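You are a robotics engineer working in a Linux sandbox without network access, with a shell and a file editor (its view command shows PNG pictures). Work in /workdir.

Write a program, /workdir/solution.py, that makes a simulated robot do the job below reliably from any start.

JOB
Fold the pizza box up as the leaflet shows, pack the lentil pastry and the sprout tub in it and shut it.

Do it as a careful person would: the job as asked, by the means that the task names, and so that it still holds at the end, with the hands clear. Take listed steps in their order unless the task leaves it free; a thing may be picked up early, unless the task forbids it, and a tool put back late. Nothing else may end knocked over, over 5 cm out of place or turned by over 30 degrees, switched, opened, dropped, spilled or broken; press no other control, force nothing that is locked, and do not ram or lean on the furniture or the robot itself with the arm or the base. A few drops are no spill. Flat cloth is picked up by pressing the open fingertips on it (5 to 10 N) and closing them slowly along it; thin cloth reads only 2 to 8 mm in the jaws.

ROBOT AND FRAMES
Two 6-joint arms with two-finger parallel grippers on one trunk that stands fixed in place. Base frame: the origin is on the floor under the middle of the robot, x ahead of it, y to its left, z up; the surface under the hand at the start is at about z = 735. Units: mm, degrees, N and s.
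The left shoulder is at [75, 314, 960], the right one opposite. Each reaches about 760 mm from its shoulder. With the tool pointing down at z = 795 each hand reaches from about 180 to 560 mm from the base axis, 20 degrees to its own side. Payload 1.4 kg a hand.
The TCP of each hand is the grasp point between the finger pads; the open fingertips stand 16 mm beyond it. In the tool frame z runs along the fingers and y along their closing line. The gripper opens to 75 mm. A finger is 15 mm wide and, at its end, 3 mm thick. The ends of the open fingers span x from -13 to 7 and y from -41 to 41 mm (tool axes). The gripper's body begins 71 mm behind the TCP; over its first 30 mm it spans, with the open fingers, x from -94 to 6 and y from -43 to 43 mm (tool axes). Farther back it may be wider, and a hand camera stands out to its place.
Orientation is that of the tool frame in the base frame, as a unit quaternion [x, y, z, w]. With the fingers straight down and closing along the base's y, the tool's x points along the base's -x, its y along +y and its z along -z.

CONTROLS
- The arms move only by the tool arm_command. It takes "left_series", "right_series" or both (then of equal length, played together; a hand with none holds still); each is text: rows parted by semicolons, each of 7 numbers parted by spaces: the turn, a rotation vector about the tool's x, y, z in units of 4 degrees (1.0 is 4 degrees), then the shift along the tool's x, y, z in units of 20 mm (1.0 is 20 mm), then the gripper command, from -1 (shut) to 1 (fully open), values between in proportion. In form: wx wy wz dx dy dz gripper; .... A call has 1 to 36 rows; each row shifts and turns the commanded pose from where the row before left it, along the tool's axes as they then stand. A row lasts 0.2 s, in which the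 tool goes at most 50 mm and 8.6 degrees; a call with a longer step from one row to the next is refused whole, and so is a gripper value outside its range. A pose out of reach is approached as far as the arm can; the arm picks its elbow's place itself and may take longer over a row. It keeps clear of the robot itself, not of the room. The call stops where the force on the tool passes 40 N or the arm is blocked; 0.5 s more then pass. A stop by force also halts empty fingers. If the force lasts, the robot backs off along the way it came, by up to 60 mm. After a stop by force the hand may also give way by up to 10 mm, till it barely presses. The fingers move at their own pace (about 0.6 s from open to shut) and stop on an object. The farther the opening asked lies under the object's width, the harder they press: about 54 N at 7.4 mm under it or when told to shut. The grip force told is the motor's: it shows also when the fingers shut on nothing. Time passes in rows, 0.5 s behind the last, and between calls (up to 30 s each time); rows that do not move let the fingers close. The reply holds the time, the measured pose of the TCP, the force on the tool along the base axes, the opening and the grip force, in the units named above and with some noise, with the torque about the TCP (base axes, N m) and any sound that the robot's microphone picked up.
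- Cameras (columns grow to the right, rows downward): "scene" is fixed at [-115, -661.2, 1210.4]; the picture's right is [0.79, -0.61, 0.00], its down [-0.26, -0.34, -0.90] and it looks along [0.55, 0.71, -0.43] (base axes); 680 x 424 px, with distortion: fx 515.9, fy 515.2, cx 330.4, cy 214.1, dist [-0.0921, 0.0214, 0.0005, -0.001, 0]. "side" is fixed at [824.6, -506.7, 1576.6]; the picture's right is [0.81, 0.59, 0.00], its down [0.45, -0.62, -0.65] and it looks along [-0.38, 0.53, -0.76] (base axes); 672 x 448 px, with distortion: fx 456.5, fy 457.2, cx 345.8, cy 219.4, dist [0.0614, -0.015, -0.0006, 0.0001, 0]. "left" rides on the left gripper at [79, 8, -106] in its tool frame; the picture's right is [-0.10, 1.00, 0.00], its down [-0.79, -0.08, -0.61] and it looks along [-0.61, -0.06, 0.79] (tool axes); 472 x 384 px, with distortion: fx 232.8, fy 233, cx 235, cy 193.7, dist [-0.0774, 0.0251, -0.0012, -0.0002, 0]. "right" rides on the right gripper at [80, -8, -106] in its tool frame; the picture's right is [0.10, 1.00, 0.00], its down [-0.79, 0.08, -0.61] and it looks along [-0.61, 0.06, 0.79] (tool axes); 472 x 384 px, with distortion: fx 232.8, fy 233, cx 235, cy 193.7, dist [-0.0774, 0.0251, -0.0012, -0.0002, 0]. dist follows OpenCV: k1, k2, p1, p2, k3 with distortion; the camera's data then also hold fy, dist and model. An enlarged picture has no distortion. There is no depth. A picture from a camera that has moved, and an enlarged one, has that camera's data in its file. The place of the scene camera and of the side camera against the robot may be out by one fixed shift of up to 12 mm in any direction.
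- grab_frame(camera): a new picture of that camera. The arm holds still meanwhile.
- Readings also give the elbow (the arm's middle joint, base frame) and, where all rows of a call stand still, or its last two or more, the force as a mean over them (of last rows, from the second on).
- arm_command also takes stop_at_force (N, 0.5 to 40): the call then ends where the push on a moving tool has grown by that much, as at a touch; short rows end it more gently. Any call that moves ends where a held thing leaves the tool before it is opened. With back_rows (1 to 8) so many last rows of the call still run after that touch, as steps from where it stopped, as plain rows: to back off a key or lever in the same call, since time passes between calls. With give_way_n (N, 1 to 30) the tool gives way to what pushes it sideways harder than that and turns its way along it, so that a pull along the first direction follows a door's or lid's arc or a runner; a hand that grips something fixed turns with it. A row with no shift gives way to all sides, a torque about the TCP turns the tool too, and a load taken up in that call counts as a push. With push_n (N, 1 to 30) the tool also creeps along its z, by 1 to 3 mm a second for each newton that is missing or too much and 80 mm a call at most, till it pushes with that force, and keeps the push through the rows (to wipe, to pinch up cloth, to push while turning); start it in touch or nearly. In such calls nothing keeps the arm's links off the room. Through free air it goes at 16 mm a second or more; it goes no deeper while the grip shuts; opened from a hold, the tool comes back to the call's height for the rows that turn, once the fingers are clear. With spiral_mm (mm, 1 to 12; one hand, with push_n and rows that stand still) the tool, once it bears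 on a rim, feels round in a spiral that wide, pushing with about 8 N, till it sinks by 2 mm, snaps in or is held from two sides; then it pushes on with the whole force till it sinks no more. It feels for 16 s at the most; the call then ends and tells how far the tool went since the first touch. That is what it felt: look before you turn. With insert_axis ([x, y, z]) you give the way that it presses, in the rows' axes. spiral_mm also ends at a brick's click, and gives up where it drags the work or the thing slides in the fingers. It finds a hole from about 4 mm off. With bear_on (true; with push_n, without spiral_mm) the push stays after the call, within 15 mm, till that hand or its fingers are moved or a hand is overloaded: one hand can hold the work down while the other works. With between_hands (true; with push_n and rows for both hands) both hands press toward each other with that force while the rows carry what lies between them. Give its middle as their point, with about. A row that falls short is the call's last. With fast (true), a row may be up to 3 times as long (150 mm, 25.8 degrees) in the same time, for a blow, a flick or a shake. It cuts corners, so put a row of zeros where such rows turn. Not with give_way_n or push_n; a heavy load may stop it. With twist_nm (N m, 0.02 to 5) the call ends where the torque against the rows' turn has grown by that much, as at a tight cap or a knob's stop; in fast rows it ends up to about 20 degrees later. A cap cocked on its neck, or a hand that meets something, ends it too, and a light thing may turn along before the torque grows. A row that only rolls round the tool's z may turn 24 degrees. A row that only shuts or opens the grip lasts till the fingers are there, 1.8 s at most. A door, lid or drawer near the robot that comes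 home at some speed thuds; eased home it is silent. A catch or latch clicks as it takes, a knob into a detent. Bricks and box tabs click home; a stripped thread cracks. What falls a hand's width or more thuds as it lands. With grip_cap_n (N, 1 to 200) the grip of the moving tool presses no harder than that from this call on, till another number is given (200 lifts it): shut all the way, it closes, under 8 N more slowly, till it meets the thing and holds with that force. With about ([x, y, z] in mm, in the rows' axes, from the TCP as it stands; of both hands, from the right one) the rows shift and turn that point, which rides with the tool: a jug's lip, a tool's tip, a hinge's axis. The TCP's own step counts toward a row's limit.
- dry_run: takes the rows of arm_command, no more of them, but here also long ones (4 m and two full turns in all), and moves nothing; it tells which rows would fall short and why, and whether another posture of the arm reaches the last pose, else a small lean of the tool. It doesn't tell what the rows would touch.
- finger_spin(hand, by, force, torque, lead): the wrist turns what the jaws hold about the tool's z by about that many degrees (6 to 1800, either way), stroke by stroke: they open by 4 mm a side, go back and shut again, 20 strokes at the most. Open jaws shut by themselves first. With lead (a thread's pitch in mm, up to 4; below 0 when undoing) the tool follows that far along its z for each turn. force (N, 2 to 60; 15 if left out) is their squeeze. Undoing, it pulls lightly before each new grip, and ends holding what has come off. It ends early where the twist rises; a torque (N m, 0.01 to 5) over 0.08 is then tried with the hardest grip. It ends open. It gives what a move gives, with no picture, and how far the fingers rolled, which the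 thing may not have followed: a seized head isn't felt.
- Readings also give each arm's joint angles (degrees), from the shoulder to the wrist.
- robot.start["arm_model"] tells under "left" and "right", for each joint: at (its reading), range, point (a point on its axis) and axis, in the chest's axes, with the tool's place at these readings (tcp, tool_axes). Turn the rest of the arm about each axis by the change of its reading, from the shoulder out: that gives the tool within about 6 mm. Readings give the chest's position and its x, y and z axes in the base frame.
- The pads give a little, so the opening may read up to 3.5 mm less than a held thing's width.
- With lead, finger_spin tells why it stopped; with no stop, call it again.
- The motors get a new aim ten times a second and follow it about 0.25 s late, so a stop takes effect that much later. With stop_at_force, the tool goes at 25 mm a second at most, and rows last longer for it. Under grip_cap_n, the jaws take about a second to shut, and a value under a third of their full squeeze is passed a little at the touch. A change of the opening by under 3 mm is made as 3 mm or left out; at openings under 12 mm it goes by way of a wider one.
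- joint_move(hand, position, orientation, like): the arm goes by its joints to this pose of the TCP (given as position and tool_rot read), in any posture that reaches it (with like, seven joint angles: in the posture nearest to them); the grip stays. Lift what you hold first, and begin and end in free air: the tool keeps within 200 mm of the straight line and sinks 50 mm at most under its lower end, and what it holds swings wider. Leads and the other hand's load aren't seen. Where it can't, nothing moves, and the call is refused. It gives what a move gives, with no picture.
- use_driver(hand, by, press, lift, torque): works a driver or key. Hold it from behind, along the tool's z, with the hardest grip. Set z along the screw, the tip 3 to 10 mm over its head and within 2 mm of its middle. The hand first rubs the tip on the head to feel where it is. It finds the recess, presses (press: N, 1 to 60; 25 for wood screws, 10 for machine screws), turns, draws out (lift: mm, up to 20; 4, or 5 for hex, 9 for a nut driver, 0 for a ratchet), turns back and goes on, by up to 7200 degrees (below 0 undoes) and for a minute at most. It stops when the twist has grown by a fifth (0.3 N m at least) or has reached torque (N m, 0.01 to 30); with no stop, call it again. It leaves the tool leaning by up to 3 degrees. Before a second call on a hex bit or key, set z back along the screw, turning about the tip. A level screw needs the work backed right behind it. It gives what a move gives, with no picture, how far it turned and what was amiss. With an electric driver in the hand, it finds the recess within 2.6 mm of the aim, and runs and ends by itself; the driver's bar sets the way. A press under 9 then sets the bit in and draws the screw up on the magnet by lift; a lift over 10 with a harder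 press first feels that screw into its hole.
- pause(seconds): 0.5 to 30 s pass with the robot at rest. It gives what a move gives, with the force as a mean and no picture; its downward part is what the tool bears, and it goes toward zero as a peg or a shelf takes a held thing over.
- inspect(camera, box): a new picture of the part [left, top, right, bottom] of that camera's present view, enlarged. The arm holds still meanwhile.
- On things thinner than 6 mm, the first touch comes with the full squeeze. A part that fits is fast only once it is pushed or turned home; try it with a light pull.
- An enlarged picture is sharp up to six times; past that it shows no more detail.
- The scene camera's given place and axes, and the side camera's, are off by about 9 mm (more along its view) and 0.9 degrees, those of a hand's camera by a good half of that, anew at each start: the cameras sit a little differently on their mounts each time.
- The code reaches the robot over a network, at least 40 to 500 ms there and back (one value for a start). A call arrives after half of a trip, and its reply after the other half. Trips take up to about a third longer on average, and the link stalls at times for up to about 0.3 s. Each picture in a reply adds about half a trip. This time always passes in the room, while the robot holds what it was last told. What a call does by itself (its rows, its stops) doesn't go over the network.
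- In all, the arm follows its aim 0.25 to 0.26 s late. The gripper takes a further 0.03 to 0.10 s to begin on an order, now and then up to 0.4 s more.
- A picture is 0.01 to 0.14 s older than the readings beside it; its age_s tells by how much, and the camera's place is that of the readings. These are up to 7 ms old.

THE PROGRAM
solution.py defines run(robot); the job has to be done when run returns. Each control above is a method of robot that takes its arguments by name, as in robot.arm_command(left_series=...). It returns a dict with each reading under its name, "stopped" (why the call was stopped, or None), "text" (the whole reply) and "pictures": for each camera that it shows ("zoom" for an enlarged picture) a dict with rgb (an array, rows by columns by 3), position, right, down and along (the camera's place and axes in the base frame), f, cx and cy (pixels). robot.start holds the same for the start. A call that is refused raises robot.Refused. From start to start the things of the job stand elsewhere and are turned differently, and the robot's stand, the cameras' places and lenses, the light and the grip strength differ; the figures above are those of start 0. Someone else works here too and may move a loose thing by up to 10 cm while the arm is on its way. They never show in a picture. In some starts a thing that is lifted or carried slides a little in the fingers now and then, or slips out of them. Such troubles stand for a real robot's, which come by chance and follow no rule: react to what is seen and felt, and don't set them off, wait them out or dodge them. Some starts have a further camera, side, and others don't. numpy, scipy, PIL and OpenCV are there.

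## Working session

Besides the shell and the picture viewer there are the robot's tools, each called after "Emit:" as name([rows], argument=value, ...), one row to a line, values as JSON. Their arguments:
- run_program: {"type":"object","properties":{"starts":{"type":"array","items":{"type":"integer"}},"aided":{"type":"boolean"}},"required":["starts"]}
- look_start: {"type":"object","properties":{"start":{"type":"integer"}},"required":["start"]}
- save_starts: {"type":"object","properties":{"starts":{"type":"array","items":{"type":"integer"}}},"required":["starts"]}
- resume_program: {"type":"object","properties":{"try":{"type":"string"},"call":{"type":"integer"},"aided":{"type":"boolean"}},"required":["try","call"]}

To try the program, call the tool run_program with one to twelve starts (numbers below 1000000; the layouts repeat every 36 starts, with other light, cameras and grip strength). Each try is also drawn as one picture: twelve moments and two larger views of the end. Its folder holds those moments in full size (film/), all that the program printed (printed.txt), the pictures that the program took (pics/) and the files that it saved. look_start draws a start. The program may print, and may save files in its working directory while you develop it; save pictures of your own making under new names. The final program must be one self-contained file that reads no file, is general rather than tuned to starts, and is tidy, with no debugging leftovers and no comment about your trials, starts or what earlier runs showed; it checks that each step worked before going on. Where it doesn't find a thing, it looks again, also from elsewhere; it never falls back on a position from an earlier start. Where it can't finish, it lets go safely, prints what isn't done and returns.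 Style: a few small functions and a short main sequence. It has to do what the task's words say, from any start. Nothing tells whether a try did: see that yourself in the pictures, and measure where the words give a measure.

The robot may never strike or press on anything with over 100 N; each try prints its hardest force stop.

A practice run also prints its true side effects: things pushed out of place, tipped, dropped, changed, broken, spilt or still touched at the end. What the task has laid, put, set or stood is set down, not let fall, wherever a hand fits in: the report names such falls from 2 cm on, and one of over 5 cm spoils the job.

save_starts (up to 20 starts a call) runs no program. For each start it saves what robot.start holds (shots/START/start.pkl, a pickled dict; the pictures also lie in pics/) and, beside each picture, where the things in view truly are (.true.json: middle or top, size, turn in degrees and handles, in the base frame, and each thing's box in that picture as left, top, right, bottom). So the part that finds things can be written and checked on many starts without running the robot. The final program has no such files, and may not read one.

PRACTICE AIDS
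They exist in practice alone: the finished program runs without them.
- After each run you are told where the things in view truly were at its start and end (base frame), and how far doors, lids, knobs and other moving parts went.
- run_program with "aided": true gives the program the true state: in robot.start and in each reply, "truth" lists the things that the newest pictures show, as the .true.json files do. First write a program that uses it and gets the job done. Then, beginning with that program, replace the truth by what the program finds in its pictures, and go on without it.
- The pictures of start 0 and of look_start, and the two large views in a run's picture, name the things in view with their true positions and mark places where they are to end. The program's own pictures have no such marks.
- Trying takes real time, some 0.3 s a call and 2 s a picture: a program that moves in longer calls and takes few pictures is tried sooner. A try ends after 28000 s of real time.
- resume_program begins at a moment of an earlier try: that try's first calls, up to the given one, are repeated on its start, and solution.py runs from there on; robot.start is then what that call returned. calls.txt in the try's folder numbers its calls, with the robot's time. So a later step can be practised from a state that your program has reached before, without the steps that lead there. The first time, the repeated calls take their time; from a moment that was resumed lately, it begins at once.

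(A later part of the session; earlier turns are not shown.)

```bash
cd /workdir; cat src/d_vision.py src/e_fit.py src/f_rig.py src/g_room.py src/h_fold.py
```

```text
# ---------------------------------------------------------------- pictures

class View:
    """One picture with its camera's data."""

    def __init__(self, name, picture):
        self.name = name
        self.rgb = cv2.GaussianBlur(picture["rgb"].astype(np.float32), (0, 0), 0.7)
        self.size = np.array(self.rgb.shape[1::-1])
        axes = np.column_stack([picture[k] for k in ("right", "down", "along")])
        self.pose = pose(Rotation.from_matrix(axes).as_matrix(), picture["position"])
        self.focal = np.array([picture["f"], picture.get("fy", picture["f"])])
        self.centre = np.array([picture["cx"], picture["cy"]])
        self.dist = np.array(picture.get("dist", np.zeros(5)), float)

    def pixels(self, points):
        """Where points, given in the camera's frame, fall in the picture."""
        n = points[..., :2] / np.maximum(points[..., 2:], 1e-3)
        x, y = n[..., :1], n[..., 1:]
        r2 = np.minimum(x * x + y * y, 3.0)
        k1, k2, p1, p2, k3 = self.dist
        skew = np.concatenate([2 * p1 * x * y + p2 * (r2 + 2 * x * x), p1 * (r2 + 2 * y * y) + 2 * p2 * x * y], -1)
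        return (n * (1 + k1 * r2 + k2 * r2 ** 2 + k3 * r2 ** 3) + skew) * self.focal + self.centre

    def shows(self, points, border=3):
        uv = self.pixels(points)
        return (points[..., 2] > 15) & (uv >= border).all(-1) & (uv < self.size - border).all(-1)

    def colours(self, uv):
        uv = uv.astype(np.float32)
        return cv2.remap(self.rgb, uv[..., 0], uv[..., 1], cv2.INTER_LINEAR, borderMode=cv2.BORDER_REPLICATE)


def outline_samples(step=5.0):
    """Points along the cut edges of the blank: panel, place, outward way."""
    outlines = [np.float32(panel[3]) for panel in PANELS.values()]
    found = []
    for k, outline in enumerate(outlines):
        for a, b in zip(outline, np.roll(outline, -1, 0)):
            out = np.sign(cv2.contourArea(outline, True)) * unit(b - a)[::-1] * (1, -1)
            count = int(np.linalg.norm(b - a) / step)
            for p in (a + (b - a) * (i + 0.5) / count for i in range(count)):
                if all(cv2.pointPolygonTest(o, tuple(map(float, p + out)), False) < 0 for o in outlines):
                    found.append((k, *p, *out))
    for x in np.r_[-63:-30:5, 33:66:5]:
        found += [(0, x, 82.3, 0, 1), (0, x, 87.0, 0, -1)]
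    found = np.array(found)
    return found[:, 0].astype(int), found[:, 1:3], found[:, 3:]


EDGE_PANEL, EDGE_POINT, EDGE_OUT = outline_samples()


# ---------------------------------------------------------------- fitting the box to a picture

FINGERTIPS = np.array([[5.7, -40.0, 16.5], [5.7, 40.0, 16.5]])
HULLS = [cv2.convexHull(np.float32(panel[3]))[:, 0].astype(float) for panel in PANELS.values()]


def lineage(name):
    return [] if name == "base" else [name] + lineage(PANELS[name][0])


CARRIES = np.array([[crease in lineage(name) for crease in CREASES] for name in PANELS])


def card_hits(poses, eye, points):
    """For each panel and each ray from the eye through a point: how far along the ray (1 is the point) they meet."""
    hits = np.full((len(poses), len(points)), np.inf)
    for k, (T, hull) in enumerate(zip(poses, HULLS)):
        a, b = apply(inv(T), eye), apply(inv(T), points)
        share = (CARD / 2 - a[2]) / (b[:, 2] - a[2] + 1e-9)
        p = a[:2] + share[:, None] * (b[:, :2] - a[:2])
        sides, to = np.roll(hull, -1, 0) - hull, p[:, None] - hull
        inside = (sides[:, 0] * to[..., 1] - sides[:, 1] * to[..., 0] >= 0).all(1)
        hits[k, inside & (share > 0)] = share[inside & (share > 0)]
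    return hits


def edge_points(belief, view):
    """The card's edge points in the camera's frame, with their outward ways, and which of them are in view."""
    poses = np.array(list(panel_poses(belief.angles()).values()))
    seen = inv(belief.camera(view)) @ belief.box()
    eye = inv(seen)[:3, 3]
    T = poses[EDGE_PANEL]
    normal, out = T[:, :3, 2], np.einsum("nij,nj->ni", T[:, :3, :2], EDGE_OUT)
    middle = np.einsum("nij,nj->ni", T[:, :3, :2], EDGE_POINT) + T[:, :3, 3] + normal * CARD / 2
    points = middle + normal * np.sign(((eye - middle) * normal).sum(1, keepdims=True)) * CARD / 2
    hits = card_hits(poses, eye, points)
    hits[EDGE_PANEL, np.arange(len(points))] = np.inf
    free = (hits.min(0) > 1) & view.shows(apply(seen, points))
    return poses, seen, points, out, np.cross(out, normal), free


def fit_box(belief, view, reach=(24, 24, 16, 12, 8, 5, 3, 3)):
    """Correct the belief so that the card's edges lie on those of the picture."""
    x0, P0 = belief.x.copy(), belief.P.copy()
    parts = ["box"] + [name for name in belief.at if name.startswith(view.name)]
    miss, J, step, i = np.zeros(0), np.zeros((0, len(x0))), np.zeros(len(x0)), np.zeros(0, int)
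    for far in reach:
        poses, seen, points, out, along, free = edge_points(belief, view)
        if free.sum() < 10:
            break
        i = np.flatnonzero(free)
        uv = view.pixels(apply(seen, points[i]))
        slope = np.stack([view.pixels(apply(seen, points[i] + d * 0.01)) - uv for d in np.eye(3)], -1) / 0.01
        across = unit(np.einsum("nij,nj->ni", slope, along[i]))[:, ::-1] * (1, -1)
        across *= np.sign((np.einsum("nij,nj->ni", slope, out[i]) * across).sum(1, keepdims=True))
        pull = np.einsum("ni,nij->nj", across, slope)
        offsets = np.arange(-far - 1, far + 1.01, 0.5)
        colour = view.colours(uv[:, None] + across[:, None] * offsets[:, None])
        blue = colour[..., 2]
        score = (blue[:, :-4] - blue[:, 4:]) / (blue[:, :-4] + 20)
        black = colour.max(-1) < 45
        wide = cv2.dilate(cv2.erode(black.astype(np.uint8), np.ones((1, min(13, 2 * far)))), np.ones((1, 25)))
        score[wide[:, 2:-2] > 0] = 0
        offsets = offsets[2:-2]
        k = np.clip(np.argmax(score * np.exp(-0.5 * (offsets / far) ** 2), 1), 1, len(offsets) - 2)
        a, b, c = (score[np.arange(len(i)), k + d] for d in (-1, 0, 1))
        miss = offsets[k] + 0.5 * np.clip(0.5 * (a - c) / np.minimum(a - 2 * b + c, -1e-6), -1, 1)
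        good = b > 0.12

        def moved():
            D = inv(seen) @ inv(belief.camera(view)) @ belief.box()
            return np.r_[D[:3, 3], np.radians(rotvec(D[:3, :3]))]

        J = np.c_[pull, np.cross(points[i], pull)] @ belief.slopes(moved, parts)
        for j, name in enumerate(CREASES):
            _, point, way, _ = PANELS[name]
            swing = np.cross(poses[j + 1, :3, :3] @ np.cross(way, Z), points[i] - apply(poses[j + 1], (*point, CARD / 2)))
            J[:, belief.at[name][0]] = np.radians((swing * pull).sum(1)) * CARRIES[EDGE_PANEL[i], j]
        J, miss, i = J[good], miss[good], i[good]
        miss, step = miss + J @ (belief.x - x0), belief.x - x0
        for round_ in range(10):
            left = miss - J @ step
            weight = 1 / (1 + (left / max(0.7, far * 0.6 * 0.75 ** round_)) ** 2) ** 2 / max(1.5, far) ** 2
            P = np.linalg.solve(np.eye(len(x0)) + P0 @ (J.T * weight) @ J, P0)
            step = P @ J.T @ (weight * miss)
        belief.x, belief.P = x0 + step, (P + P.T) / 2
    return np.abs(miss - J @ step), i


def fingertip(view, near, half):
    """The top of the dark finger that stands near this pixel, or None."""
    corner = np.maximum(np.round(near).astype(int) - half, 0)
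    patch = view.rgb[corner[1]:corner[1] + 2 * half, corner[0]:corner[0] + 2 * half].mean(-1)
    dark, light = np.percentile(patch, 5), np.median(patch[:half // 2])
    blobs = cv2.connectedComponents(np.uint8(patch < (dark + light) / 2))[1]
    finger = np.bincount(blobs[-1], minlength=2)[1:].argmax() + 1
    rows, columns = np.nonzero(blobs == finger)
    if light < dark + 35 or len(rows) < 20 or rows.min() == 0:
        return None
    return corner + (columns[rows < rows.min() + half / 12].mean(), rows.min() - 0.5)


def find_mount(belief, hand, views):
    """Learn how the hand's camera sits from where these pictures show the open fingertips."""
    def expected():
        return views[0].pixels(apply(inv(belief.mount(hand)), FINGERTIPS)).ravel()

    found = [[fingertip(view, near, 60) for view in views] for near in expected().reshape(2, 2)]
    found = [[tip for tip in tips if tip is not None] for tips in found]
    if not all(found):
        return False
    tips = [sorted(tips, key=lambda tip: tip[1])[len(tips) // 2] for tips in found]
    belief.correct(belief.slopes(expected, [hand + " mount"]), np.ravel(tips) - expected(), 1.0)
    return True


# ---------------------------------------------------------------- moving

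TIP = np.array([0, 0, 16.0])
HAND_CORNERS = np.array([(0, -41, 16), (0, 41, 16), (-94, 43, -71), (-94, -43, -71), (6, 43, -71), (6, -43, -71),
                         (100, 0, -106), (-44, 0, -166), (-94, 0, -130)])
TRUNK_X, TRUNK_Z = 165, 915
CLEAR = 110


class Trouble(Exception):
    """The job can't go on."""


def between(A, B, share):
    w = rotvec(B[:3, :3] @ A[:3, :3].T)
    return pose(from_rotvec(w * share) @ A[:3, :3], A[:3, 3] + (B[:3, 3] - A[:3, 3]) * share)


def gap(A, B):
    """How far apart two poses are: mm, degrees."""
    return np.linalg.norm(B[:3, 3] - A[:3, 3]), np.linalg.norm(rotvec(A[:3, :3].T @ B[:3, :3]))


def shifted(T, by):
    return pose(p=by) @ T


def tip_height(T, opening):
    """How far the lowest corner of the fingertips is above the table."""
    return apply(T, [(x, y * (opening / 2 + 3), TIP[2]) for x in (-6, 6) for y in (-1, 1)])[:, 2].min() - TABLE


def in_steps(start, path, step):
    """The poses of a path, no more than `step` mm and 7 degrees apart."""
    steps = []
    for A, B in zip([start] + path, path):
        mm, degrees = gap(A, B)
        count = max(1, int(np.ceil(max(mm / step, degrees / 7))))
        steps += [between(A, B, (i + 1) / count) for i in range(count)]
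    return steps


class Rig:
    """The robot, with its newest readings and the poses that its hands were last told."""

    def __init__(self, robot):
        self.robot, self.now, self.belief = robot, robot.start, Belief()
        self.aim = {hand: tool_pose(self.now, hand) for hand in HANDS}
        self.opening = {hand: min(OPEN, self.now[hand + "_opening"]) for hand in HANDS}

    def tool(self, hand):
        """The hand's true pose in the base frame."""
        return self.belief.tool(hand, tool_pose(self.now, hand))

    def told(self, hand):
        return self.belief.tool(hand, self.aim[hand])

    def force(self, hand):
        return np.array(self.now[hand + "_force"])

    def width(self, hand):
        return self.now[hand + "_opening"]

    def room(self, hand, poses):
        """How freely the arm reaches all of these poses: below 0 it doesn't."""
        corners = np.concatenate([apply(T, HAND_CORNERS) for T in poses])
        trunk = np.maximum(corners[:, 0] - TRUNK_X, corners[:, 2] - TRUNK_Z).min()
        return min(trunk, *(self.belief.reading(hand, T)[1] for T in poses))

    def row(self, hand, T, opening):
        """The row that leads to this true pose; the hand's aim goes along."""
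        read = self.belief.reading(hand, T)[0]
        D, self.aim[hand], self.opening[hand] = inv(self.aim[hand]) @ read, read, np.clip(opening, 0, OPEN)
        numbers = *rotvec(D[:3, :3]) / 4, *D[:3, 3] / 20, 2 * self.opening[hand] / OPEN - 1
        return " ".join(f"{v:.5f}" for v in numbers)

    def play(self, tracks, step=30, **options):
        """Lead one or both hands through lists of (true pose, opening). Returns why they were stopped, or None."""
        steps = {}
        for hand, track in tracks.items():
            before = [self.told(hand)] + [T for T, _ in track]
            steps[hand] = [(U, opening) for A, (B, opening) in zip(before, track) for U in in_steps(A, [B], step)]
        count = max(map(len, steps.values()))
        for first in range(0, count, 36):
            series = {hand + "_series": ";".join(self.row(hand, *track[min(i, len(track) - 1)])
                                                 for i in range(first, min(first + 36, count)))
                      for hand, track in steps.items()}
            self.now = self.robot.arm_command(**series, **options)
            if self.now["stopped"]:
                self.aim.update({hand: tool_pose(self.now, hand) for hand in tracks})
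                break
        return self.now["stopped"]

    def move(self, hand, path, opening=None, **options):
        opening = self.opening[hand] if opening is None else opening
        return self.play({hand: [(T, opening) for T in path]}, **options)

    def go(self, hand, path, opening=None, step=30):
        """Move through free air and make sure that the hand arrives."""
        for _ in range(4):
            stopped = self.move(hand, path, opening, step=step)
            mm, degrees = gap(self.tool(hand), path[-1])
            if mm < 2.2 and degrees < 1.2:
                return
            path, self.aim[hand] = path[-1:], tool_pose(self.now, hand)
        if stopped or mm > 5:
            raise Trouble(f"the {hand} hand did not get where it has to go")

    def raised(self, hand, T, height):
        """This pose, lifted till both fingertips are at the height, and drawn in as far as the arm needs."""
        T = shifted(T, Z * max(0, height - tip_height(T, OPEN)))
        tip = apply(T, TIP)
        axis = np.cross(unit((tip - arm_base(hand)[1]) * (1, 1, 0)), Z)
        leaning = [about(tip, turn(axis, degrees)) @ T for degrees in sorted(range(-30, 61, 3), key=abs)]
        return next((U for U in leaning if self.room(hand, [U]) > 6), T)

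    def travel(self, hand, path, opening=None, height=CLEAR):
        """Rise, swing over by the joints to above the path's first pose, and go down along the path."""
        self.move(hand, [self.raised(hand, self.told(hand), height)])
        above = self.raised(hand, path[0], height)
        a, b = (arm_joints(hand, T)[0] for T in (self.told(hand), above))
        count = int(np.abs(b - a).max() / 6) + 1
        swing = [arm_frames(hand, a + (b - a) * i / count)[-1] for i in range(1, count + 1)]
        swing = [shifted(T, Z * max(0, TABLE + height - 10 - apply(T, HAND_CORNERS)[:, 2].min())) for T in swing]
        self.go(hand, swing + [above, path[0]], opening, step=40)
        if path[1:]:
            self.go(hand, path[1:], step=10)

    def park(self, hand):
        self.travel(hand, [pose(np.diag([-1.0, 1, -1]), (330, -350 * arm_base(hand)[0], 930))])

    def picture(self, camera, box=None):
        if box is None:
            return View(camera, self.robot.grab_frame(camera=camera)["pictures"][camera])
        return View(camera, self.robot.inspect(camera=camera, box=[int(v) for v in box])["pictures"]["zoom"])


# ---------------------------------------------------------------- keeping clear

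BULK = np.array([(-68, 17, -90, 32), (-68, -17, -90, 32), (-20, 17, -90, 32), (-20, -17, -90, 32), (-44, 0, -130, 40),
                 (-44, 0, -180, 55), (85, 0, -112, 26), (40, 0, -125, 15), (-25, 0, -50, 26), (-8, 0, -15, 16)], float)
BLADE = np.array([(x, 0, z) for z in range(8, -60, -8) for x in (6, z - 20)], float)
BOUNDS = np.array([(np.min(panel[3], 0), np.max(panel[3], 0)) for panel in PANELS.values()])


def hands_apart(A, poses):
    """The least gap between a hand at pose A and the other one at any of these poses."""
    a, b = apply(A, BULK[:, :3]), np.array([apply(B, BULK[:, :3]) for B in poses])
    return (np.linalg.norm(a[:, None, None] - b, axis=-1) - BULK[:, 3, None, None] - BULK[:, 3]).min()


def card_distance(belief, points, names):
    """How near these panels each point lies."""
    poses, nearest = panel_poses(belief.angles()), []
    for name, (low, high) in zip(PANELS, BOUNDS):
        if name in names:
            p = apply(inv(belief.box() @ poses[name]), points)
            nearest.append(np.hypot(np.linalg.norm(p[:, :2] - np.clip(p[:, :2], low, high), axis=1), p[:, 2] - CARD / 2))
    return np.min(nearest, 0, initial=1000)


def card_gap(belief, poses, names):
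    """The least gap between the shut hand, at any of these poses, and these panels."""
    parts = np.r_[np.c_[BLADE, np.full(len(BLADE), 5)], BULK[:8]]
    points = np.concatenate([apply(T, parts[:, :3]) for T in poses])
    return (card_distance(belief, points, names) - np.tile(parts[:, 3], len(poses))).min()


# ---------------------------------------------------------------- working a crease

def panel_length(name):
    _, point, way, outline = PANELS[name]
    return ((np.array(outline) - point) @ way[:2]).max()


class Stance:
    """A hand astride a crease. Places are (out, up) from the crease; at angle 90 the fingers point straight down."""

    def __init__(self, belief, name, hand, side, along, lean):
        self.belief, self.name, self.hand, self.side, self.along, self.lean = belief, name, hand, side, along, lean
        self.locate()

    def locate(self):
        parent, point, way, _ = PANELS[self.name]
        line = np.cross(Z, way)
        crease = pose(np.column_stack([way, line, Z]), np.array([*point, CARD / 2]) + np.abs(line) * self.along)
        self.frame = self.belief.box() @ panel_poses(self.belief.angles())[parent] @ crease

    def pose(self, angle, out, up, finger=0.0):
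        """The pose that has the tip of a finger (its offset from the middle, outward) at this place."""
        R = turn(Y, 90 - angle) @ turn(X, -self.lean) @ np.column_stack([self.side * Y, self.side * X, -Z])
        return self.frame @ pose(R, (out, 0, up) - R @ (TIP + Y * self.side * finger))

    def holding(self, angle, radius):
        """The pose that holds the panel by its faces, the tips this far from the crease."""
        return self.pose(angle, radius * np.cos(np.radians(angle)), radius * np.sin(np.radians(angle)))

    def read(self, T, finger=0.0):
        """The angle of a pose and the place of its fingertip."""
        T = inv(self.frame) @ T
        out, _, up = apply(T, TIP + Y * self.side * finger)
        return 90 - np.degrees(np.arctan2(-T[2, 1] * self.side, T[0, 1] * self.side)), out, up


def best_stance(rig, name, alongs, leans, poses, hands=HANDS):
    """The stance in which the arm has most room for the poses that it has to take."""
    def merit(stance):
        room = rig.room(stance.hand, poses(stance))
        return min(room, 8) + room / 20 - abs(stance.lean) / 10 - abs(stance.along - np.mean(alongs)) / 50

    return max((Stance(rig.belief, name, hand, side, along, lean)
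                for hand in hands for side in (1, -1) for along in alongs for lean in leans), key=merit)
```

```bash
cd /workdir; cat dev/dlib.py dev/zz.py dev/go.sh dev/mk.sh dev/log.sh dev/st.py dev/mock.py dev/lib1.py
```

```text
# development helpers (appended to experiments)
import json, pickle, time
from PIL import Image
np.set_printoptions(precision=1,suppress=True,linewidth=200)
DOWN=np.diag([-1.,1,-1])
def read(r,h): return pose(Rotation.from_quat(r[h+'_tool_rot']).as_matrix(),r[h+'_position'])
def drows(A,B,g,step=30,tn=7,n=None):
    D=inv(A)@B
    w=Rotation.from_matrix(D[:3,:3]).as_rotvec()
    n=n or max(1,int(np.ceil(max(np.linalg.norm(D[:3,3])/step,np.degrees(np.linalg.norm(w))/tn))))
    return [list(np.degrees(w/n)/4)+list(Rotation.from_rotvec(w*i/n).as_matrix().T@D[:3,3]/n/20)+[g] for i in range(n)]
def txt(rs): return '; '.join(' '.join(f'{v:.5f}' for v in r) for r in rs)
NAMES={'pizza box right side':'near','pizza box left side':'far','pizza box right front ear':'near front ear','pizza box left front ear':'far front ear','pizza box right back ear':'near back ear','pizza box left back ear':'far back ear','pizza box front wall':'front','pizza box wall top':'top','pizza box inner wall':'inner','pizza box back wall':'back','pizza box lid':'lid','pizza box lid flap':'flap','pizza box right lid wing':'near wing','pizza box left lid wing':'far wing'}
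def truth(r):
    T={t['name']:t for t in r.get('truth') or []}
    out={NAMES[k]:t['now'] for k,t in T.items() if k in NAMES}
    b=T.get('pizza box')
    box=None
    if b: box=[b['centre'][0],b['centre'][1],(b['yaw']%360)-180,b['centre'][2],b['tilt']]
    return box,out
def overlay(belief,view,sc=1):
    poses,seen,points,out,along,free=edge_points(belief,view)
    im=cv2.resize(np.uint8(view.rgb),None,fx=sc,fy=sc,interpolation=cv2.INTER_CUBIC)
    for p in view.pixels(apply(seen,points[free])): cv2.circle(im,tuple(np.round((p+.5)*sc-.5).astype(int)),1 if sc>1 else 0,(255,0,0),-1)
    return im
def tool_at(rig,p,z,x,tip=(0,0,16)):
    """true pose: tool point `tip` at box point p, fingers along z, camera side toward x (box frame)"""
    z=unit(z); x=unit(np.asarray(x,float)-z*(z@x))
    R=np.column_stack([x,np.cross(z,x),z])
    return rig.belief.box()@pose(R,np.asarray(p,float)-R@tip)
def zoom(rig,cam,p,mm=150):
    v=rig.fixed[cam]
    P=apply(inv(rig.belief.camera(v))@rig.belief.box(),p); uv=v.pixels(P); h=mm*v.focal[0]/P[2]
    b=[max(0,uv[0]-h),max(0,uv[1]-h*.63),min(v.size[0],uv[0]+h),min(v.size[1],uv[1]+h*.63)]
    r=rig.robot.inspect(camera=cam,box=[int(x) for x in b]); return r
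def show(rig,tag,p=(0,0,20),mm=170,cams=('scene','side')):
    A={};box=None
    for cam in cams:
        r=zoom(rig,cam,p,mm); b,a=truth(r); A.update(a); box=b or box
    box=box and [round(v,1) for v in box]; last=globals().setdefault('LAST',{}); new={k:round(A[k]) for k in CREASES if k in A and abs(A[k]-last.get(k,0))>=1.5}; last.update(new)
    moved=box and np.abs(np.subtract(box,last.get('box',0))).max()>=1.5
    if moved: last['box']=box
    print(tag,[round(v) for v in box] if moved else '',new); return box,A
def where(rig,h,tag='',tip=(0,0,16)):
    B=inv(rig.belief.box())
    print('  ',tag,h,'tip',apply(B@rig.tool(h),tip),'told',apply(B@rig.told(h),tip),'F',B[:3,:3]@rig.force(h),'open',rig.now[h+'_opening'],rig.now['stopped'] or '',[l for l in rig.now['text'].split('\n') if 'sound' in l or 'heard' in l] or '')
def save(rig,name):
    fx={c:dict(position=v.pose[:3,3],right=v.pose[:3,0],down=v.pose[:3,1],along=v.pose[:3,2],f=v.focal[0],fy=v.focal[1],cx=v.centre[0],cy=v.centre[1],dist=v.dist,size=v.size) for c,v in rig.fixed.items()}
    extra={k:v for k,v in rig.__dict__.items() if k not in ('robot','now','belief','fixed')}
    pickle.dump((rig.belief.x,rig.belief.P,extra,fx),open(name+'.pkl','wb')); print('SAVED',name,'call',rig.robot.n+CALL0)
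CALL0=0
def calibrate(rig):
    b=rig.belief; rig.fixed={c:View(c,p) for c,p in rig.robot.start['pictures'].items() if c not in HANDS}
    box,_=truth(rig.robot.start); b.expect('box',box[:3],[.5,.5,.4])
    for h in ('right','left'):
        sg=1 if h=='right' else -1; V=[];Zs=[]
        for k,(p,z,x) in enumerate((((-30,-40*sg,140),(0,0,-1),(-1,-.5*sg,0)),((-20,-40*sg,90),(.3,.3*sg,-1),(-1,.3*sg,0)),((-30,-30*sg,110),(-.2,.3*sg,-1),(-.3,-sg,0)))):
            rig.go(h,[leaned(rig,h,tool_at(rig,p,z,x))]); Zs.append(rig.picture(h,(125, 90, 345, 255))); V.append(rig.picture(h))
        ok=find_mount(b,h,Zs); out=[]
        for v in V:
            b.expect(h+' slack',0,SLACK); res,i=fit_box(b,v,(40,30,24,24,16,12,8,5,3,3)); out.append('%d/%d'%((res<1.2).sum(),len(res)))
        print(h,ok,b[h+' mount'],out,b[h+' joints'],b[h+' base'])
        rig.park(h)
import builtins
_LOG=open('log.txt','w')
def print(*a,**k): builtins.print(*a,**k,file=_LOG,flush=True)
def leaned(rig,h,T,room=6,tip=(0,0,16)):
    p=apply(T,tip); ax=np.cross(unit((p-arm_base(h)[1])*(1,1,0)),Z)
    for a in range(0,60,2):
        U=about(p,turn(ax,a))@T
        if rig.belief.reading(h,U)[1]>=room: return U
    raise Trouble('no lean')

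class Spy:
    def __init__(s,robot): s.r=robot; s.start=robot.start; s.Refused=robot.Refused; s.n=0; s.f=open('spy.txt','w'); s.raw=open('raw.pkl','wb'); s.rig=None
    def __getattr__(s,name):
        def f(**kw):
            s.n+=1; r=getattr(s.r,name)(**kw)
            keep=[l for l in r['text'].split('\n') if not l.startswith(('chest','left_','right_','t:','left joints','right joints'))]
            builtins.print(s.n,name,{k:(v.count(';')+1 if k.endswith('series') else v) for k,v in kw.items()},r.get('t'),[(h[0],r[h+'_position'],r[h+'_force'],r[h+'_opening']) for h in HANDS if h+'_series' in kw and name!='dry_run'],keep if name not in ('grab_frame','inspect') else '',file=s.f,flush=True)
            keep=[l for l in keep if l and not l.startswith('stops so far')]
            if name in ('arm_command','pause') and keep: print('   #',s.n,' | '.join(keep)[:200])
            if name=='arm_command' and s.rig is not None: pickle.dump((dict(s.rig.aim),{k:v for k,v in r.items() if k not in ('truth','pictures')},kw),s.raw); s.raw.flush()
            return r
        return f
def resume(robot):
    import base64,zlib
    rig=Rig(Spy(robot)); rig.belief.x,rig.belief.P,extra,fx=pickle.loads(zlib.decompress(base64.b64decode(STATE))); rig.__dict__.update(extra); rig.robot.rig=rig
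    rig.fixed={c:View(c,{**d,'rgb':np.zeros((d['size'][1],d['size'][0],3),np.uint8)}) for c,d in fx.items()}
    return rig
def tips(rig,h,tag=''):
    B=inv(rig.belief.box()); o=rig.now[h+'_opening']; T=B@rig.tool(h)
    print('  ',tag,h,apply(T,(0,-o/2,16)),apply(T,(0,o/2,16)),'o',o,'g',rig.now[h+'_grasp_force'],'F',(B[:3,:3]@rig.force(h)).round(),'lag',(apply(B@rig.told(h),(0,0,16))-apply(T,(0,0,16))).round())

def sync(rig,tag,p=(0,0,20),mm=250,cams=('scene',)):
    box,A=show(rig,tag,p,mm,cams)
    if box: rig.belief.expect('box',box[:3],[.5,.5,.4])
    for k,v in A.items(): rig.belief.expect(k,v,.1)
    return A

def clear(rig,poses):
    def row(A,B):
        D=inv(A)@B; return " ".join(f"{v:.5f}" for v in (*rotvec(D[:3,:3])/4,*D[:3,3]/20,1))
    S={}
    for h,path in poses.items():
        R=[rig.aim[h]]+[rig.belief.reading(h,T)[0] for T in path]; S[h+'_series']=';'.join(row(a,b) for a,b in zip(R,R[1:]))
    t=rig.robot.dry_run(**S)['text']; print('   dry',t[:130]); return 'in reach' in t

def begin(robot):
    rig=Rig(Spy(robot)); rig.robot.rig=rig; calibrate(rig); return rig
def note(rig,st,tag,finger=0):
    h=st.hand; a=st.read(rig.tool(h),finger); b=st.read(rig.told(h),finger)
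    print('   %s e %.1f at %.1f %.1f | told %+.0f %+.0f %+.0f'%(tag,*a,*(np.array(b)-a)),'o',rig.width(h),'g',rig.now[h+'_grasp_force'],'F',(st.frame[:3,:3].T@rig.force(h)).round(),rig.now['stopped'] or '')
def peek(rig,st,tag,upd=False,cams=('scene',)):
    p=apply(inv(rig.belief.box())@st.frame,(0,0,20))
    return (sync if upd else show)(rig,tag,p,200 if upd else 110,cams)
def desc(st): return f'{st.name} {st.hand} side {st.side} along {st.along} lean {st.lean}'
_run=run
def run(robot):
    if globals().get('MOCK'): return _run(robot)
    try: _run(robot)
    except Exception as e:
        import traceback; print('FAILED',repr(e),[f.name for f in traceback.extract_tb(e.__traceback__)][1:])
#!/bin/bash
# go.sh START files... : build and check in the mock
cd /workdir; n=$1; shift; dev/mk.sh "$@" && python3 dev/mock.py $n 2>&1 | tail -4
#!/bin/bash
# mk.sh experiment.py : library + experiment -> solution.py
cd /workdir; cat src/[a-y]_*.py dev/dlib.py "$@" dev/zz.py > solution.py; python3 -m py_compile solution.py
#!/bin/bash
cd /workdir; for d in $(ls -d runs/* | tail -${1:-1}); do echo $d; sed "s/'//g; s/near /n/g; s/far /f/g; s/front ear/FE/g; s/back ear/BE/g; s/: /:/g; s/, /,/g; s/; the commanded pose.*//; s/out of reach,approached as fas the arm can/OOR/" $d/log.txt | tr -s ' ' | sed 's/ | told/|/; s/\. / /g; s/\.\]/]/; s/\[ /[/g' | cut -c1-${2:-160} | awk '/^ ?(\[|\{)/{printf "%s",$0;next}{printf "\n%s",$0}'; done
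"""st.py RUN NAME : write dev/state.py holding the saved belief, print the call number"""
import sys,re,base64,zlib,glob
run=glob.glob(f'/workdir/runs/{sys.argv[1]}*')[0]
n=re.findall(rf'SAVED {sys.argv[2]} call (\d+)',open(run+'/log.txt').read())[-1]
open('/workdir/dev/state.py','w').write(f"STATE={base64.b64encode(zlib.compress(open(f'{run}/{sys.argv[2]}.pkl','rb').read()))!r}\nCALL0={n}\n"); print(run,'call',n)
"""kinematic mock: python3 dev/mock.py START  (runs solution.py; pictures are blank)"""
import sys,os,pickle,json,glob,runpy,numpy as np
from scipy.spatial.transform import Rotation as Rot
class Mock:
    class Refused(Exception): pass
    def __init__(s,n,G,start=None):
        s.G=G; s.start=start or pickle.load(open(f'/workdir/shots/{n}/start.pkl','rb'))
        if start is None: s.start['truth']=[t for f in glob.glob(f'/workdir/shots/{n}/pics/*.true.json') for t in json.load(open(f))['things']]
        s.first=pickle.load(open(f'/workdir/shots/{n}/start.pkl','rb'))
        s.T={h:G['tool_pose'](s.start,h) for h in ('left','right')}; s.o={h:75. for h in s.T}; s.n=0; s.t=0; s.trace=[]
    def reply(s):
        r=dict(stopped=None,text='',pictures={},t=s.t,truth=[])
        for h,T in s.T.items():
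            r[h+'_position']=T[:3,3].tolist(); r[h+'_tool_rot']=Rot.from_matrix(T[:3,:3]).as_quat().tolist(); r[h+'_force']=[0,0,0]; r[h+'_moment']=[0,0,0]; r[h+'_opening']=max(s.o[h],2.2); r[h+'_grasp_force']=0
        return r
    def arm_command(s,left_series=None,right_series=None,**kw):
        s.n+=1
        S={h:[list(map(float,r.split())) for r in t.split(';')] for h,t in (('left',left_series),('right',right_series)) if t}
        assert len({len(v) for v in S.values()})==1
        n=len(list(S.values())[0]); assert n<=36; s.t+=n*.2+.7
        for i in range(n):
            for h,R in S.items():
                r=np.array(R[i]); assert abs(r[6])<=1 and np.linalg.norm(r[:3])*4<=8.6 and np.linalg.norm(r[3:6])*20<=50,r
                s.T[h]=s.T[h]@s.G['pose'](s.G['from_rotvec'](r[:3]*4),r[3:6]*20); s.o[h]=(r[6]+1)*37.5
            s.trace.append((s.n,dict(s.T),dict(s.o)))
        return s.reply()
    def dry_run(s,**kw): s.n+=1; return dict(text='every row is in reach',stopped=None)
    def pause(s,seconds): s.n+=1; s.t+=seconds; return s.reply()
    def pic(s,c):
        p=dict(s.first['pictures'][c]); p['rgb']=np.full_like(p['rgb'],128)
        if c in s.T:
            C=s.T[c]@s.G['MOUNT'][c]; p.update(position=C[:3,3],right=C[:3,0],down=C[:3,1],along=C[:3,2])
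        return p
    def grab_frame(s,camera): s.n+=1; return dict(pictures={camera:s.pic(camera)},text='',stopped=None,truth=[])
    def inspect(s,camera,box): s.n+=1; return dict(pictures={'zoom':s.pic(camera)},text='',stopped=None,truth=[])
if __name__=='__main__':
    os.makedirs('/tmp/mock',exist_ok=True); os.chdir('/tmp/mock')
    G=runpy.run_path('/workdir/solution.py'); G['run'].__globals__['MOCK']=True
    m=Mock(int(sys.argv[1]),G)
    if 'STATE' in G:
        import zlib,base64
        m.start['truth']=[]; ex=pickle.loads(zlib.decompress(base64.b64decode(G['STATE'])))[2]; m.T=dict(ex['aim']); m.o=dict(ex['opening']); m.start.update({k:v for k,v in m.reply().items() if k not in('truth','pictures')})
    if 1: G['run'](m); print('mock ok',m.n,'calls',round(m.t),'s')
import pickle,re,numpy as np,glob
exec(''.join(open(f).read() for f in sorted(glob.glob('/workdir/src/[a-y]_*.py'))))
np.set_printoptions(precision=1,suppress=True,linewidth=200)
class R0(Rig):
    def __init__(s,box=(372,-60,0)): s.belief=Belief(); s.belief.expect('box',box,1)
def u(a): return np.array([np.cos(np.radians(a)),np.sin(np.radians(a))])
```

```bash
cd /workdir; for f in p2 p3 p6 q1 q4; do echo "### $f"; cat dev/$f.py; done
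```

```text
### p2
FINGER=np.array([(x,y,z) for y in (-3.5,3.5) for x,z in ((6,16),(-4.5,16),(6,-9),(-30,-9))])
def upright(rig,lean_x,lean_y,yaw=0):
    """box-frame rotation: fingers down, camera to the robot; the wrist leans toward the robot by lean_x and to +y by lean_y"""
    return turn(X,-lean_y)@turn(Y,-lean_x)@turn(Z,yaw)@DOWN
def at(rig,R,p,point=TIP): return rig.belief.box()@pose(R,np.asarray(p,float)-R@point)
def plant(rig,h,y,press=28,x=0,lean=12):
    sg=-arm_base(h)[0]
    R=max((upright(rig,lx,sg*lean) for lx in (0,8,16,24)),key=lambda R:min(8,rig.room(h,[at(rig,R,(x,y,z)) for z in (-10,50)])))
    rig.travel(h,[at(rig,R,(x,y,z)) for z in (40,12)],0)
    z=CARD-press/2.5; rig.move(h,[at(rig,R,(x,y,z))],step=6)
    for k in range(2):
        z+=(rig.force(h)[2]-press)/3; rig.move(h,[at(rig,R,(x,y,z))])
    where(rig,h,'planted')
def unplant(rig,h):
    rig.move(h,[shifted(rig.tool(h),(0,0,z)) for z in (3,15,60)])
def push_ear(rig,h,s,e,top=155):
    name=f"{SIDE[s]} {'front' if e>0 else 'back'} ear"; wall=min(rig.belief[SIDE[s]][0],90)
    def path(R):
        out=[]
        for phi in [-20]+list(np.linspace(0,top,12)):
            c=np.array([s*(SIDE_X+40*np.cos(np.radians(wall))*max(0,1-phi/200)),e*EAR_Y,0])
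            way=np.array([-s*np.sin(np.radians(phi)),e*np.cos(np.radians(phi)),0]); n=np.array([-s*np.cos(np.radians(phi)),-e*np.sin(np.radians(phi)),0])
            P=FINGER@R.T-R@TIP; d=P@n; w=np.exp((d-d.max())/4); touch=(w@P/w.sum()); touch=touch+n*(d.max()-touch@n)
            p=c+36*way-touch-n*CARD/2; p[2]=24; out.append(at(rig,R,p))
        return [shifted(out[0],(0,0,45))]+out
    R=max((upright(rig,lx,e*12,yw) for yw in (0,-30*e,-60*e) for lx in (0,8,-8,16,-16,24)),key=lambda R:min(8,rig.room(h,path(R))))
    P=path(R); print('ear',name,h,'room %.0f'%rig.room(h,P))
    rig.travel(h,P[:2],0); rig.move(h,P[2:],step=10); where(rig,h,'pushed'); show(rig,'  top',(s*60,e*80,20),120,('scene','side'))
    rig.move(h,P[-2:-8:-1]+[shifted(P[-7],(0,0,50))],step=15); sync(rig,'  rest',(0,0,20),250,('scene','side'))
### p3
def roll_ear(rig,h,s,e,top=162):
    name=f"{SIDE[s]} {'front' if e>0 else 'back'} ear"; th=rig.belief[name][0]; r=42; depth=17
    rig.belief.expect(SIDE[s],87,5)
    def merit(st,e0):
        return min(8,rig.room(h,[st.holding(a,r) for a in (e0,60,105,top)]))-abs(abs(st.lean)-90)/20-(e0-th)/10
    st,e0=max(((Stance(rig.belief,name,h,side,s*(132.7-depth),-s*e*lean),th+more) for side in (1,-1) for lean in (60,75,90,105) for more in (0,10,20,30)),key=lambda c:merit(*c))
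    print('ear',desc(st),'e0 %.0f'%e0,'room %.0f'%rig.room(h,[st.holding(a,r) for a in (e0,60,105,top)]))
    up=st.frame[:3,1]*np.sign(st.frame[2,1])
    T=st.pose(e0,r*np.cos(np.radians(th)),r*np.sin(np.radians(th)))
    rig.travel(h,[shifted(T,up*40),T],36)
    rig.play({h:[(T,20),(between(T,st.holding(e0,r),.5),8),(st.holding(e0,r),0),(st.holding(e0,r),0)]}); note(rig,st,'gripped')
    rig.move(h,[st.holding(a,r) for a in np.linspace(e0,top,16)]); note(rig,st,'top'); peek(rig,st,'  top',cams=('scene','side'))
    rig.robot.pause(seconds=5); back=.62*(top-16)
    rig.move(h,[st.holding(a,r) for a in np.linspace(top,back,8)]); T=rig.told(h)
    rig.play({h:[(T,20),(T,20),(shifted(T,up*40),20)]}); peek(rig,st,'  rest',True,('scene','side'))
### p6
from itertools import product
def standing(b): 
    P=panel_poses(b.angles()); return [n for n in PANELS if P[n][2,2]<.95]
def press_pose(rig,h,spots,others=(),box=None):
    sg=-arm_base(h)[0]; B=rig.belief.box(); up=standing(rig.belief); best=[]
    for spot,yaw,lx,ly in product(spots,(0,-45,45,-90,90),(0,15,30,-15),(0,12,24)):
        R=turn(X,-sg*ly)@turn(Y,-lx)@turn(Z,yaw)@DOWN; U=pose(R,(*spot,CARD)-R@TIP); T=B@U
        cost=np.hypot(lx,ly)/8+abs(yaw)/60+np.hypot(*np.subtract(spot,spots[0]))/15
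        if others: cost+=max(0,25-hands_apart(T,others))
        best.append((cost,T,U))
    def full(c):
        cost,T,U=c; poses=[shifted(T,Z*z) for z in (-12,50)]+([box@U] if box is not None else [])
        return cost+max(0,8-rig.room(h,poses))+(max(0,8-card_gap(rig.belief,[T],up)) if up else 0)
    best.sort(key=lambda c:c[0]); top=(1e9,None)
    for c in best:
        if c[0]>=top[0]: break
        top=min(top,(full(c),c[1]),key=lambda t:t[0])
    T=top[1]; print('press',h,'cost %.1f'%top[0],apply(inv(B)@T,TIP),(inv(B)@T)[:3,2].round(2)*10,(inv(B)@T)[:3,0].round(2)*10,'apart %.0f'%(hands_apart(T,others) if others else 0))
    return T
def press(rig,h,T,force):
    rig.travel(h,[shifted(T,Z*45),shifted(T,Z*10)],0)
    z=-force/2.6; rig.move(h,[shifted(T,Z*z)],step=6)
    for k in range(2):
        z+=(rig.force(h)[2]-force)/3; rig.move(h,[shifted(T,Z*z)])
    where(rig,h,'pressed')
def drag(rig,place):
    goal=pose(turn(Z,place[2]),(*place[:2],TABLE))
    T={h:press_pose(rig,h,[(0,y)],box=goal) for h,y in (('left',115),('right',-170))}
    for h in HANDS: press(rig,h,T[h],14)
    B=rig.belief.box(); held={h:inv(B)@rig.tool(h) for h in HANDS}; off={h:rig.told(h)[:3,3]-rig.tool(h)[:3,3] for h in HANDS}
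    n=int(max(gap(B@held[h],goal@held[h])[0] for h in HANDS)/35)+1
    for share in [*np.linspace(0,1,n+1)[1:],1,1]:
        want={h:between(B,goal,share)@held[h] for h in HANDS}
        rig.play({h:[(shifted(want[h],off[h]),0)] for h in HANDS},step=8)
        for h in HANDS:
            off[h][:2]+=.6*(want[h]-rig.tool(h))[:2,3]; off[h][2]+=(rig.force(h)[2]-14)/4
        print('   drag %.2f'%share,*[((want[h]-rig.tool(h))[:3,3],rig.force(h)) for h in HANDS])
    for h in HANDS: unplant(rig,h)
    rig.belief.expect('box',place,[5,5,3]); sync(rig,'dragged')
def lift_edge(rig,st,L,push,top):
    h=st.hand; T=lambda out,up: st.pose(90,out,up,-3)
    rig.travel(h,[T(L+5,30),T(L+5,6)],0); rig.move(h,[T(L+5,-4.5)],step=4); note(rig,st,'down',-3)
    deep=12
    for k in range(3):
        rig.move(h,[T(L-deep,-3.5)],step=5); F=st.frame[:3,0]@rig.force(h); note(rig,st,'bite %.0f'%deep,-3)
        if F>push-1: break
        deep=min(32,deep+(push-F)*2)
    rig.move(h,[T(L-deep,z) for z in (-2.5,-1.5,-.5,.5,1.5,2.5)]+[T(*(L*u(a)+(-deep,1))) for a in np.arange(4,top,4)]); note(rig,st,'top',-3); peek(rig,st,'  top')
    rig.move(h,[T(*(L*u(a)+(-d,0))) for a,d in ((top-10,deep/2),(top-20,0),(top-22,-20))],step=10); peek(rig,st,'  rest',True)
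def wall_path(st,th,top):
    L=panel_length(st.name); P=[]
    for a in np.linspace(th,top,15):
        r=np.interp(a,(25,80),(L-22,L-12)) ; p=r*u(a)+CARD/2*u(a-90)
        if a<90: p=np.array([L*u(a)[0]+CARD/2*u(a)[1],max(5,L*u(a)[1]-11)])
        P.append(st.pose(90,*p,-3))
    return P
def raise_wall(rig,s):
    name=SIDE[s]; h='right'; L=WALL
    first=best_stance(rig,name,(-40,-20,0,20),(0,-10,10),lambda t:[t.pose(90,L+5,up,-3) for up in (-5,40)],(h,))
    second=max((Stance(rig.belief,name,h,side,-55,lean) for side in (1,-1) for lean in (-25,25)),key=lambda t:min(8,rig.room(h,wall_path(t,20,163)))-t.pose(90,0,0)[1,2]*-10)
    print('wall',desc(first),desc(second),rig.room(h,[first.pose(90,L+5,0,-3)]),rig.room(h,wall_path(second,20,163)))
    others=[first.pose(90,*(L*u(a)-(5,0)),-3) for a in (0,55)]+wall_path(second,20,163)[::2]
    press(rig,'left',press_pose(rig,'left',[(-s*x,first.along+y) for y in (20,40,60) for x in (30,0,50)],others),30); save(rig,name+'0')
    for k in range(3):
        if rig.belief[name][0]>18: break
        first.locate(); lift_edge(rig,first,L,10,58)
        if globals().get('MOCK'): rig.belief.expect(name,24,.1)
    second.locate(); P=wall_path(second,rig.belief[name][0],163); out=second.frame[:3,0]
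    rig.travel(h,[shifted(P[0],out*6+Z*25),shifted(P[0],out*6)],0)
    lead(rig,h,[(T,0) for T in P+P[-1:]],4,lambda i:(note(rig,second,'key',-3),peek(rig,second,'   ')))
    rig.robot.pause(seconds=4); rig.move(h,P[-2:5:-1]+[shifted(P[6],out*8+Z*40)],step=15); peek(rig,second,'  rest',True)
    unplant(rig,'left'); rig.park('right')
### q1
def u(a): return np.array([np.cos(np.radians(a)),np.sin(np.radians(a))])
def lead(rig,h,track,chunk=3,log=None,**kw):
    off=np.zeros(3)
    for i in range(0,len(track),chunk):
        part=track[i:i+chunk]
        rig.play({h:[(shifted(T,off),o) for T,o in part]},step=10,**kw)
        off=np.clip(off+.8*(part[-1][0][:3,3]-rig.tool(h)[:3,3]),-20,20)
        if log: log(i+len(part)-1)
        if rig.now['stopped']: break
    return off
BOTH=('scene','side')
def raise_front(rig,h='left',top=86):
    st=best_stance(rig,'front',(0,),(0,),lambda s:[s.pose(90,100,0)],(h,))
    def E(f,deep): b=min(f,12)*.6; return (WALL*u(f)+6.7*u(f+b)+(45.3-deep)*u(f+2*b))
    T=lambda p: st.pose(90,*p,-3)
    rig.travel(h,[T((104,30)),T((104,6))],0); rig.move(h,[T((104,-4))],step=4); note(rig,st,'down',-3)
    rig.move(h,[T((87,z)) for z in (-4,-3,-2,-1,0,1,2,3,4,6,8)]); note(rig,st,'bit',-3)
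    lead(rig,h,[(T(E(f,11+f/12)+(0,1)),0) for f in [*np.linspace(6,top,17),top]],6,lambda i:(note(rig,st,'key',-3),peek(rig,st,'   ')))
    rig.move(h,[T(E(f,d)) for f,d in ((70,14),(55,10),(45,0),(40,-15))],step=12); rig.belief.expect('front',43,8); peek(rig,st,'  rest',True,BOTH)
def crease_top(rig,h='left',lean=20,r=5,f1=20,t1=118):
    b=rig.belief; f,t,i=(b[n][0] for n in ('front','top','inner'))
    st=Stance(b,'front',h,1,0,lean)
    H=lambda f,t,r=r: st.pose(f+t,*(WALL*u(f)+r*u(f+t)))
    print('crease_top room',rig.room(h,[H(f,t+i),H(f1,t1)]))
    rig.travel(h,[H(f,t+i,75),H(f,t+i,40),H(f,t+i)],30); note(rig,st,'astride'); 
    rig.move(h,[H(f,t+i)]*2,0); note(rig,st,'gripped'); peek(rig,st,'  gripped',cams=BOTH)
    lead(rig,h,[(H(*k),0) for k in [*np.linspace((f,t+i),(f1,t1),15),(f1,t1)]],4,lambda i:(note(rig,st,'key'),peek(rig,st,'   ')))
    rig.robot.pause(seconds=4); f2,t2=50,.62*(t1-16)
    rig.move(h,[H(*k) for k in np.linspace((f1,t1),(f2,t2),8)]); peek(rig,st,'  back')
    rig.play({h:[(H(f2,t2),20),(H(f2,t2),34),(H(f2,t2,75),34)]}); b.expect('top',62,8); peek(rig,st,'  rest',True,BOTH)
def clamp_front(rig,h='left'):
    b=rig.belief; f0,t0,i0=(b[n][0] for n in ('front','top','inner'))
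    def face(f,r,off=0): return r*u(f)+(CARD/2+off)*u(f-90)
    def jaws(st,f,t,i,r,hh,off=0):
        a=face(f,hh); c=WALL*u(f)+6.7*u(f+t)+face(f+t+i,r,off); d=a-c; o=np.hypot(*d)
        return st.pose(90+np.degrees(np.arctan2(d[1],d[0])),*a,o/2),o
    keys=[(77,t0,i0,36,29,3),(78,72,3,34,29),(80,80,4,34,29),(82,86,6,34,29),(84,90,10,34,29),(84,91,20,33,28),(85,92,30,33,26),(85,92,40,33,23),(86,92,50,33,20),(87,92,60,34,16),(88,92,70,35,13),(89,91,78,36,11.5)]
    keys=[(f,t,max(i,i0),*k) for f,t,i,*k in keys]
    def track(st):
        return [(st.pose(32,*face(f,29),37.5),75) for f in np.linspace(f0,76,4)],[jaws(st,*k) for k in keys]
    st=best_stance(rig,'front',(0,),range(-30,31,10),lambda s:[T for K in track(s) for T,_ in K],(h,)); A,K=track(st)
    print('clamp',desc(st),'room %.0f'%rig.room(h,[T for T,_ in A+K]),[(round(st.read(T)[0]),round(o)) for T,o in K])
    T=st.pose(32,*face(f0,29,6),37.5)
    rig.travel(h,[shifted(T@pose(p=(0,0,-60)),Z*5),T],75)
    def log(i): note(rig,st,'key %d'%(i-len(A)),rig.width(h)/2); peek(rig,st,'    ',cams=BOTH)
    lead(rig,h,A+K,1,lambda i: log(i) if i>=3 and i%2==0 else None)
    T=st.pose(91,-3.4,11)
    rig.move(h,[T,T],14); note(rig,st,'near'); peek(rig,st,'    ',cams=BOTH)
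    rig.move(h,[T,T],0); note(rig,st,'pinched'); peek(rig,st,'    ',cams=BOTH)
    rig.move(h,[shifted(T,-5*Z)],0); note(rig,st,'down'); peek(rig,st,'    ',cams=BOTH)
    rig.play({h:[(T,30),(T,30),(shifted(T,Z*70),30)]},grip_cap_n=200); peek(rig,st,'  rest',True,BOTH)
### q4
class Foot:
    def __init__(s,rig,st,a,force):
        s.st,s.a,s.force,s.level=st,a,force,-1.; h=st.hand; T=lambda up: st.pose(88,-a,CARD/2+up,-37.5)
        rig.travel(h,[T(60),T(8)],75); rig.move(h,[T(-2.5)],step=4); rig.move(h,[s.pose(88,75)],step=6)
        _,out,s.level=st.read(rig.tool(h),-rig.width(h)/2); s.a=-out
    def pose(s,e,o,share=1):
        st=s.st; T=st.pose(e,-s.a,s.level+3*max(0,u(e-90)[1]),-o/2)
        return bearing(st.hand,T,TIP-Y*st.side*o/2,share*st.frame[:3,:3]@(-s.force/12,0,-s.force))
def reach_of(th): return WALL*u(th)[0]+CARD/2*u(th)[1]
def pry(rig,st,force=28):
    h=st.hand; f=Foot(rig,st,min(68-reach_of(rig.belief[st.name][0]),45),force); a=f.a; T=f.pose
    N=lambda tag: note(rig,st,tag,-rig.width(h)/2); N('planted')
    o=a+reach_of(rig.belief[st.name][0])
    for k in range(4):
        rig.move(h,[T(88,o+3)]+[T(88,o)]*3,o-10,grip_cap_n=10); N('closed')
        while rig.width(h)<o-6 and rig.width(h)>a+8:
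            o=rig.width(h); rig.move(h,[T(90,o-12)]*3,o-15); N('squeezed')
        o=rig.width(h)
        if o<=a+8: break
        rig.move(h,[T(e,o-d) for e,d in ((92,0),(96,.5),(100,1),(104,2),(108,3),(112,4.5),(116,6))],o-20); N('tilted'); peek(rig,st,'    ')
        w=rig.width(h); rig.play({h:[(T(110,w+6),w+6),(T(100,o+4),o+6),(T(88,o+4),o+4)]}); peek(rig,st,'    ')
    rig.play({h:[(T(e,o),o-8) for e,o in ((100,a+1),(110,a-1),(117,a-3),(117,a-3))]}); N('over'); peek(rig,st,'    ')
    rig.play({h:[(T(105,45),45),(T(90,70,.6),70),(T(90,75,0),75),(shifted(T(90,75,0),Z*60),75)]},grip_cap_n=200); peek(rig,st,'  rest',True)
def overfold(rig,st,top=158,r=22):
    h=st.hand; f=Foot(rig,st,min(69-reach_of(rig.belief[st.name][0]),48),22); a=f.a
    def key(th):
        T,o=spanning(st,r*u(th)+CARD/2*u(th-90),(-a,CARD/2)); return f.pose(st.read(T)[0],o),o
    K=[key(th) for th in np.linspace(70,top,9)]
    rig.play({h:K[:5]},step=8); note(rig,st,'half',-rig.width(h)/2); peek(rig,st,'    ')
    rig.play({h:K[5:]},step=8); note(rig,st,'top',rig.width(h)/2); note(rig,st,'inner',-rig.width(h)/2); peek(rig,st,'    '); rig.robot.pause(seconds=4)
    rig.play({h:K[-2::-2]+[(f.pose(90,70,.6),70),(f.pose(90,70,0),70),(shifted(f.pose(90,70,0),Z*60),70)]}); peek(rig,st,'  rest',True)
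def raise_wall(rig,s):
    for k in range(3):
        th=rig.belief[SIDE[s]][0]
        if th>85 or globals().get('MOCK') and k==2: return
        def poses(t): return [t.pose(88,-25,60,-34)]+[bearing(t.hand,t.pose(e,-25,0,-34),TIP-Y*t.side*34,-28*Z) for e in (88,120)]
        st=best_stance(rig,SIDE[s],(0,-20,-40),[0],poses,('right',)); print(desc(st),rig.room('right',poses(st)))
        (pry if th<52 else overfold)(rig,st)
        if globals().get('MOCK'): rig.belief.expect(SIDE[s],60,1)
```

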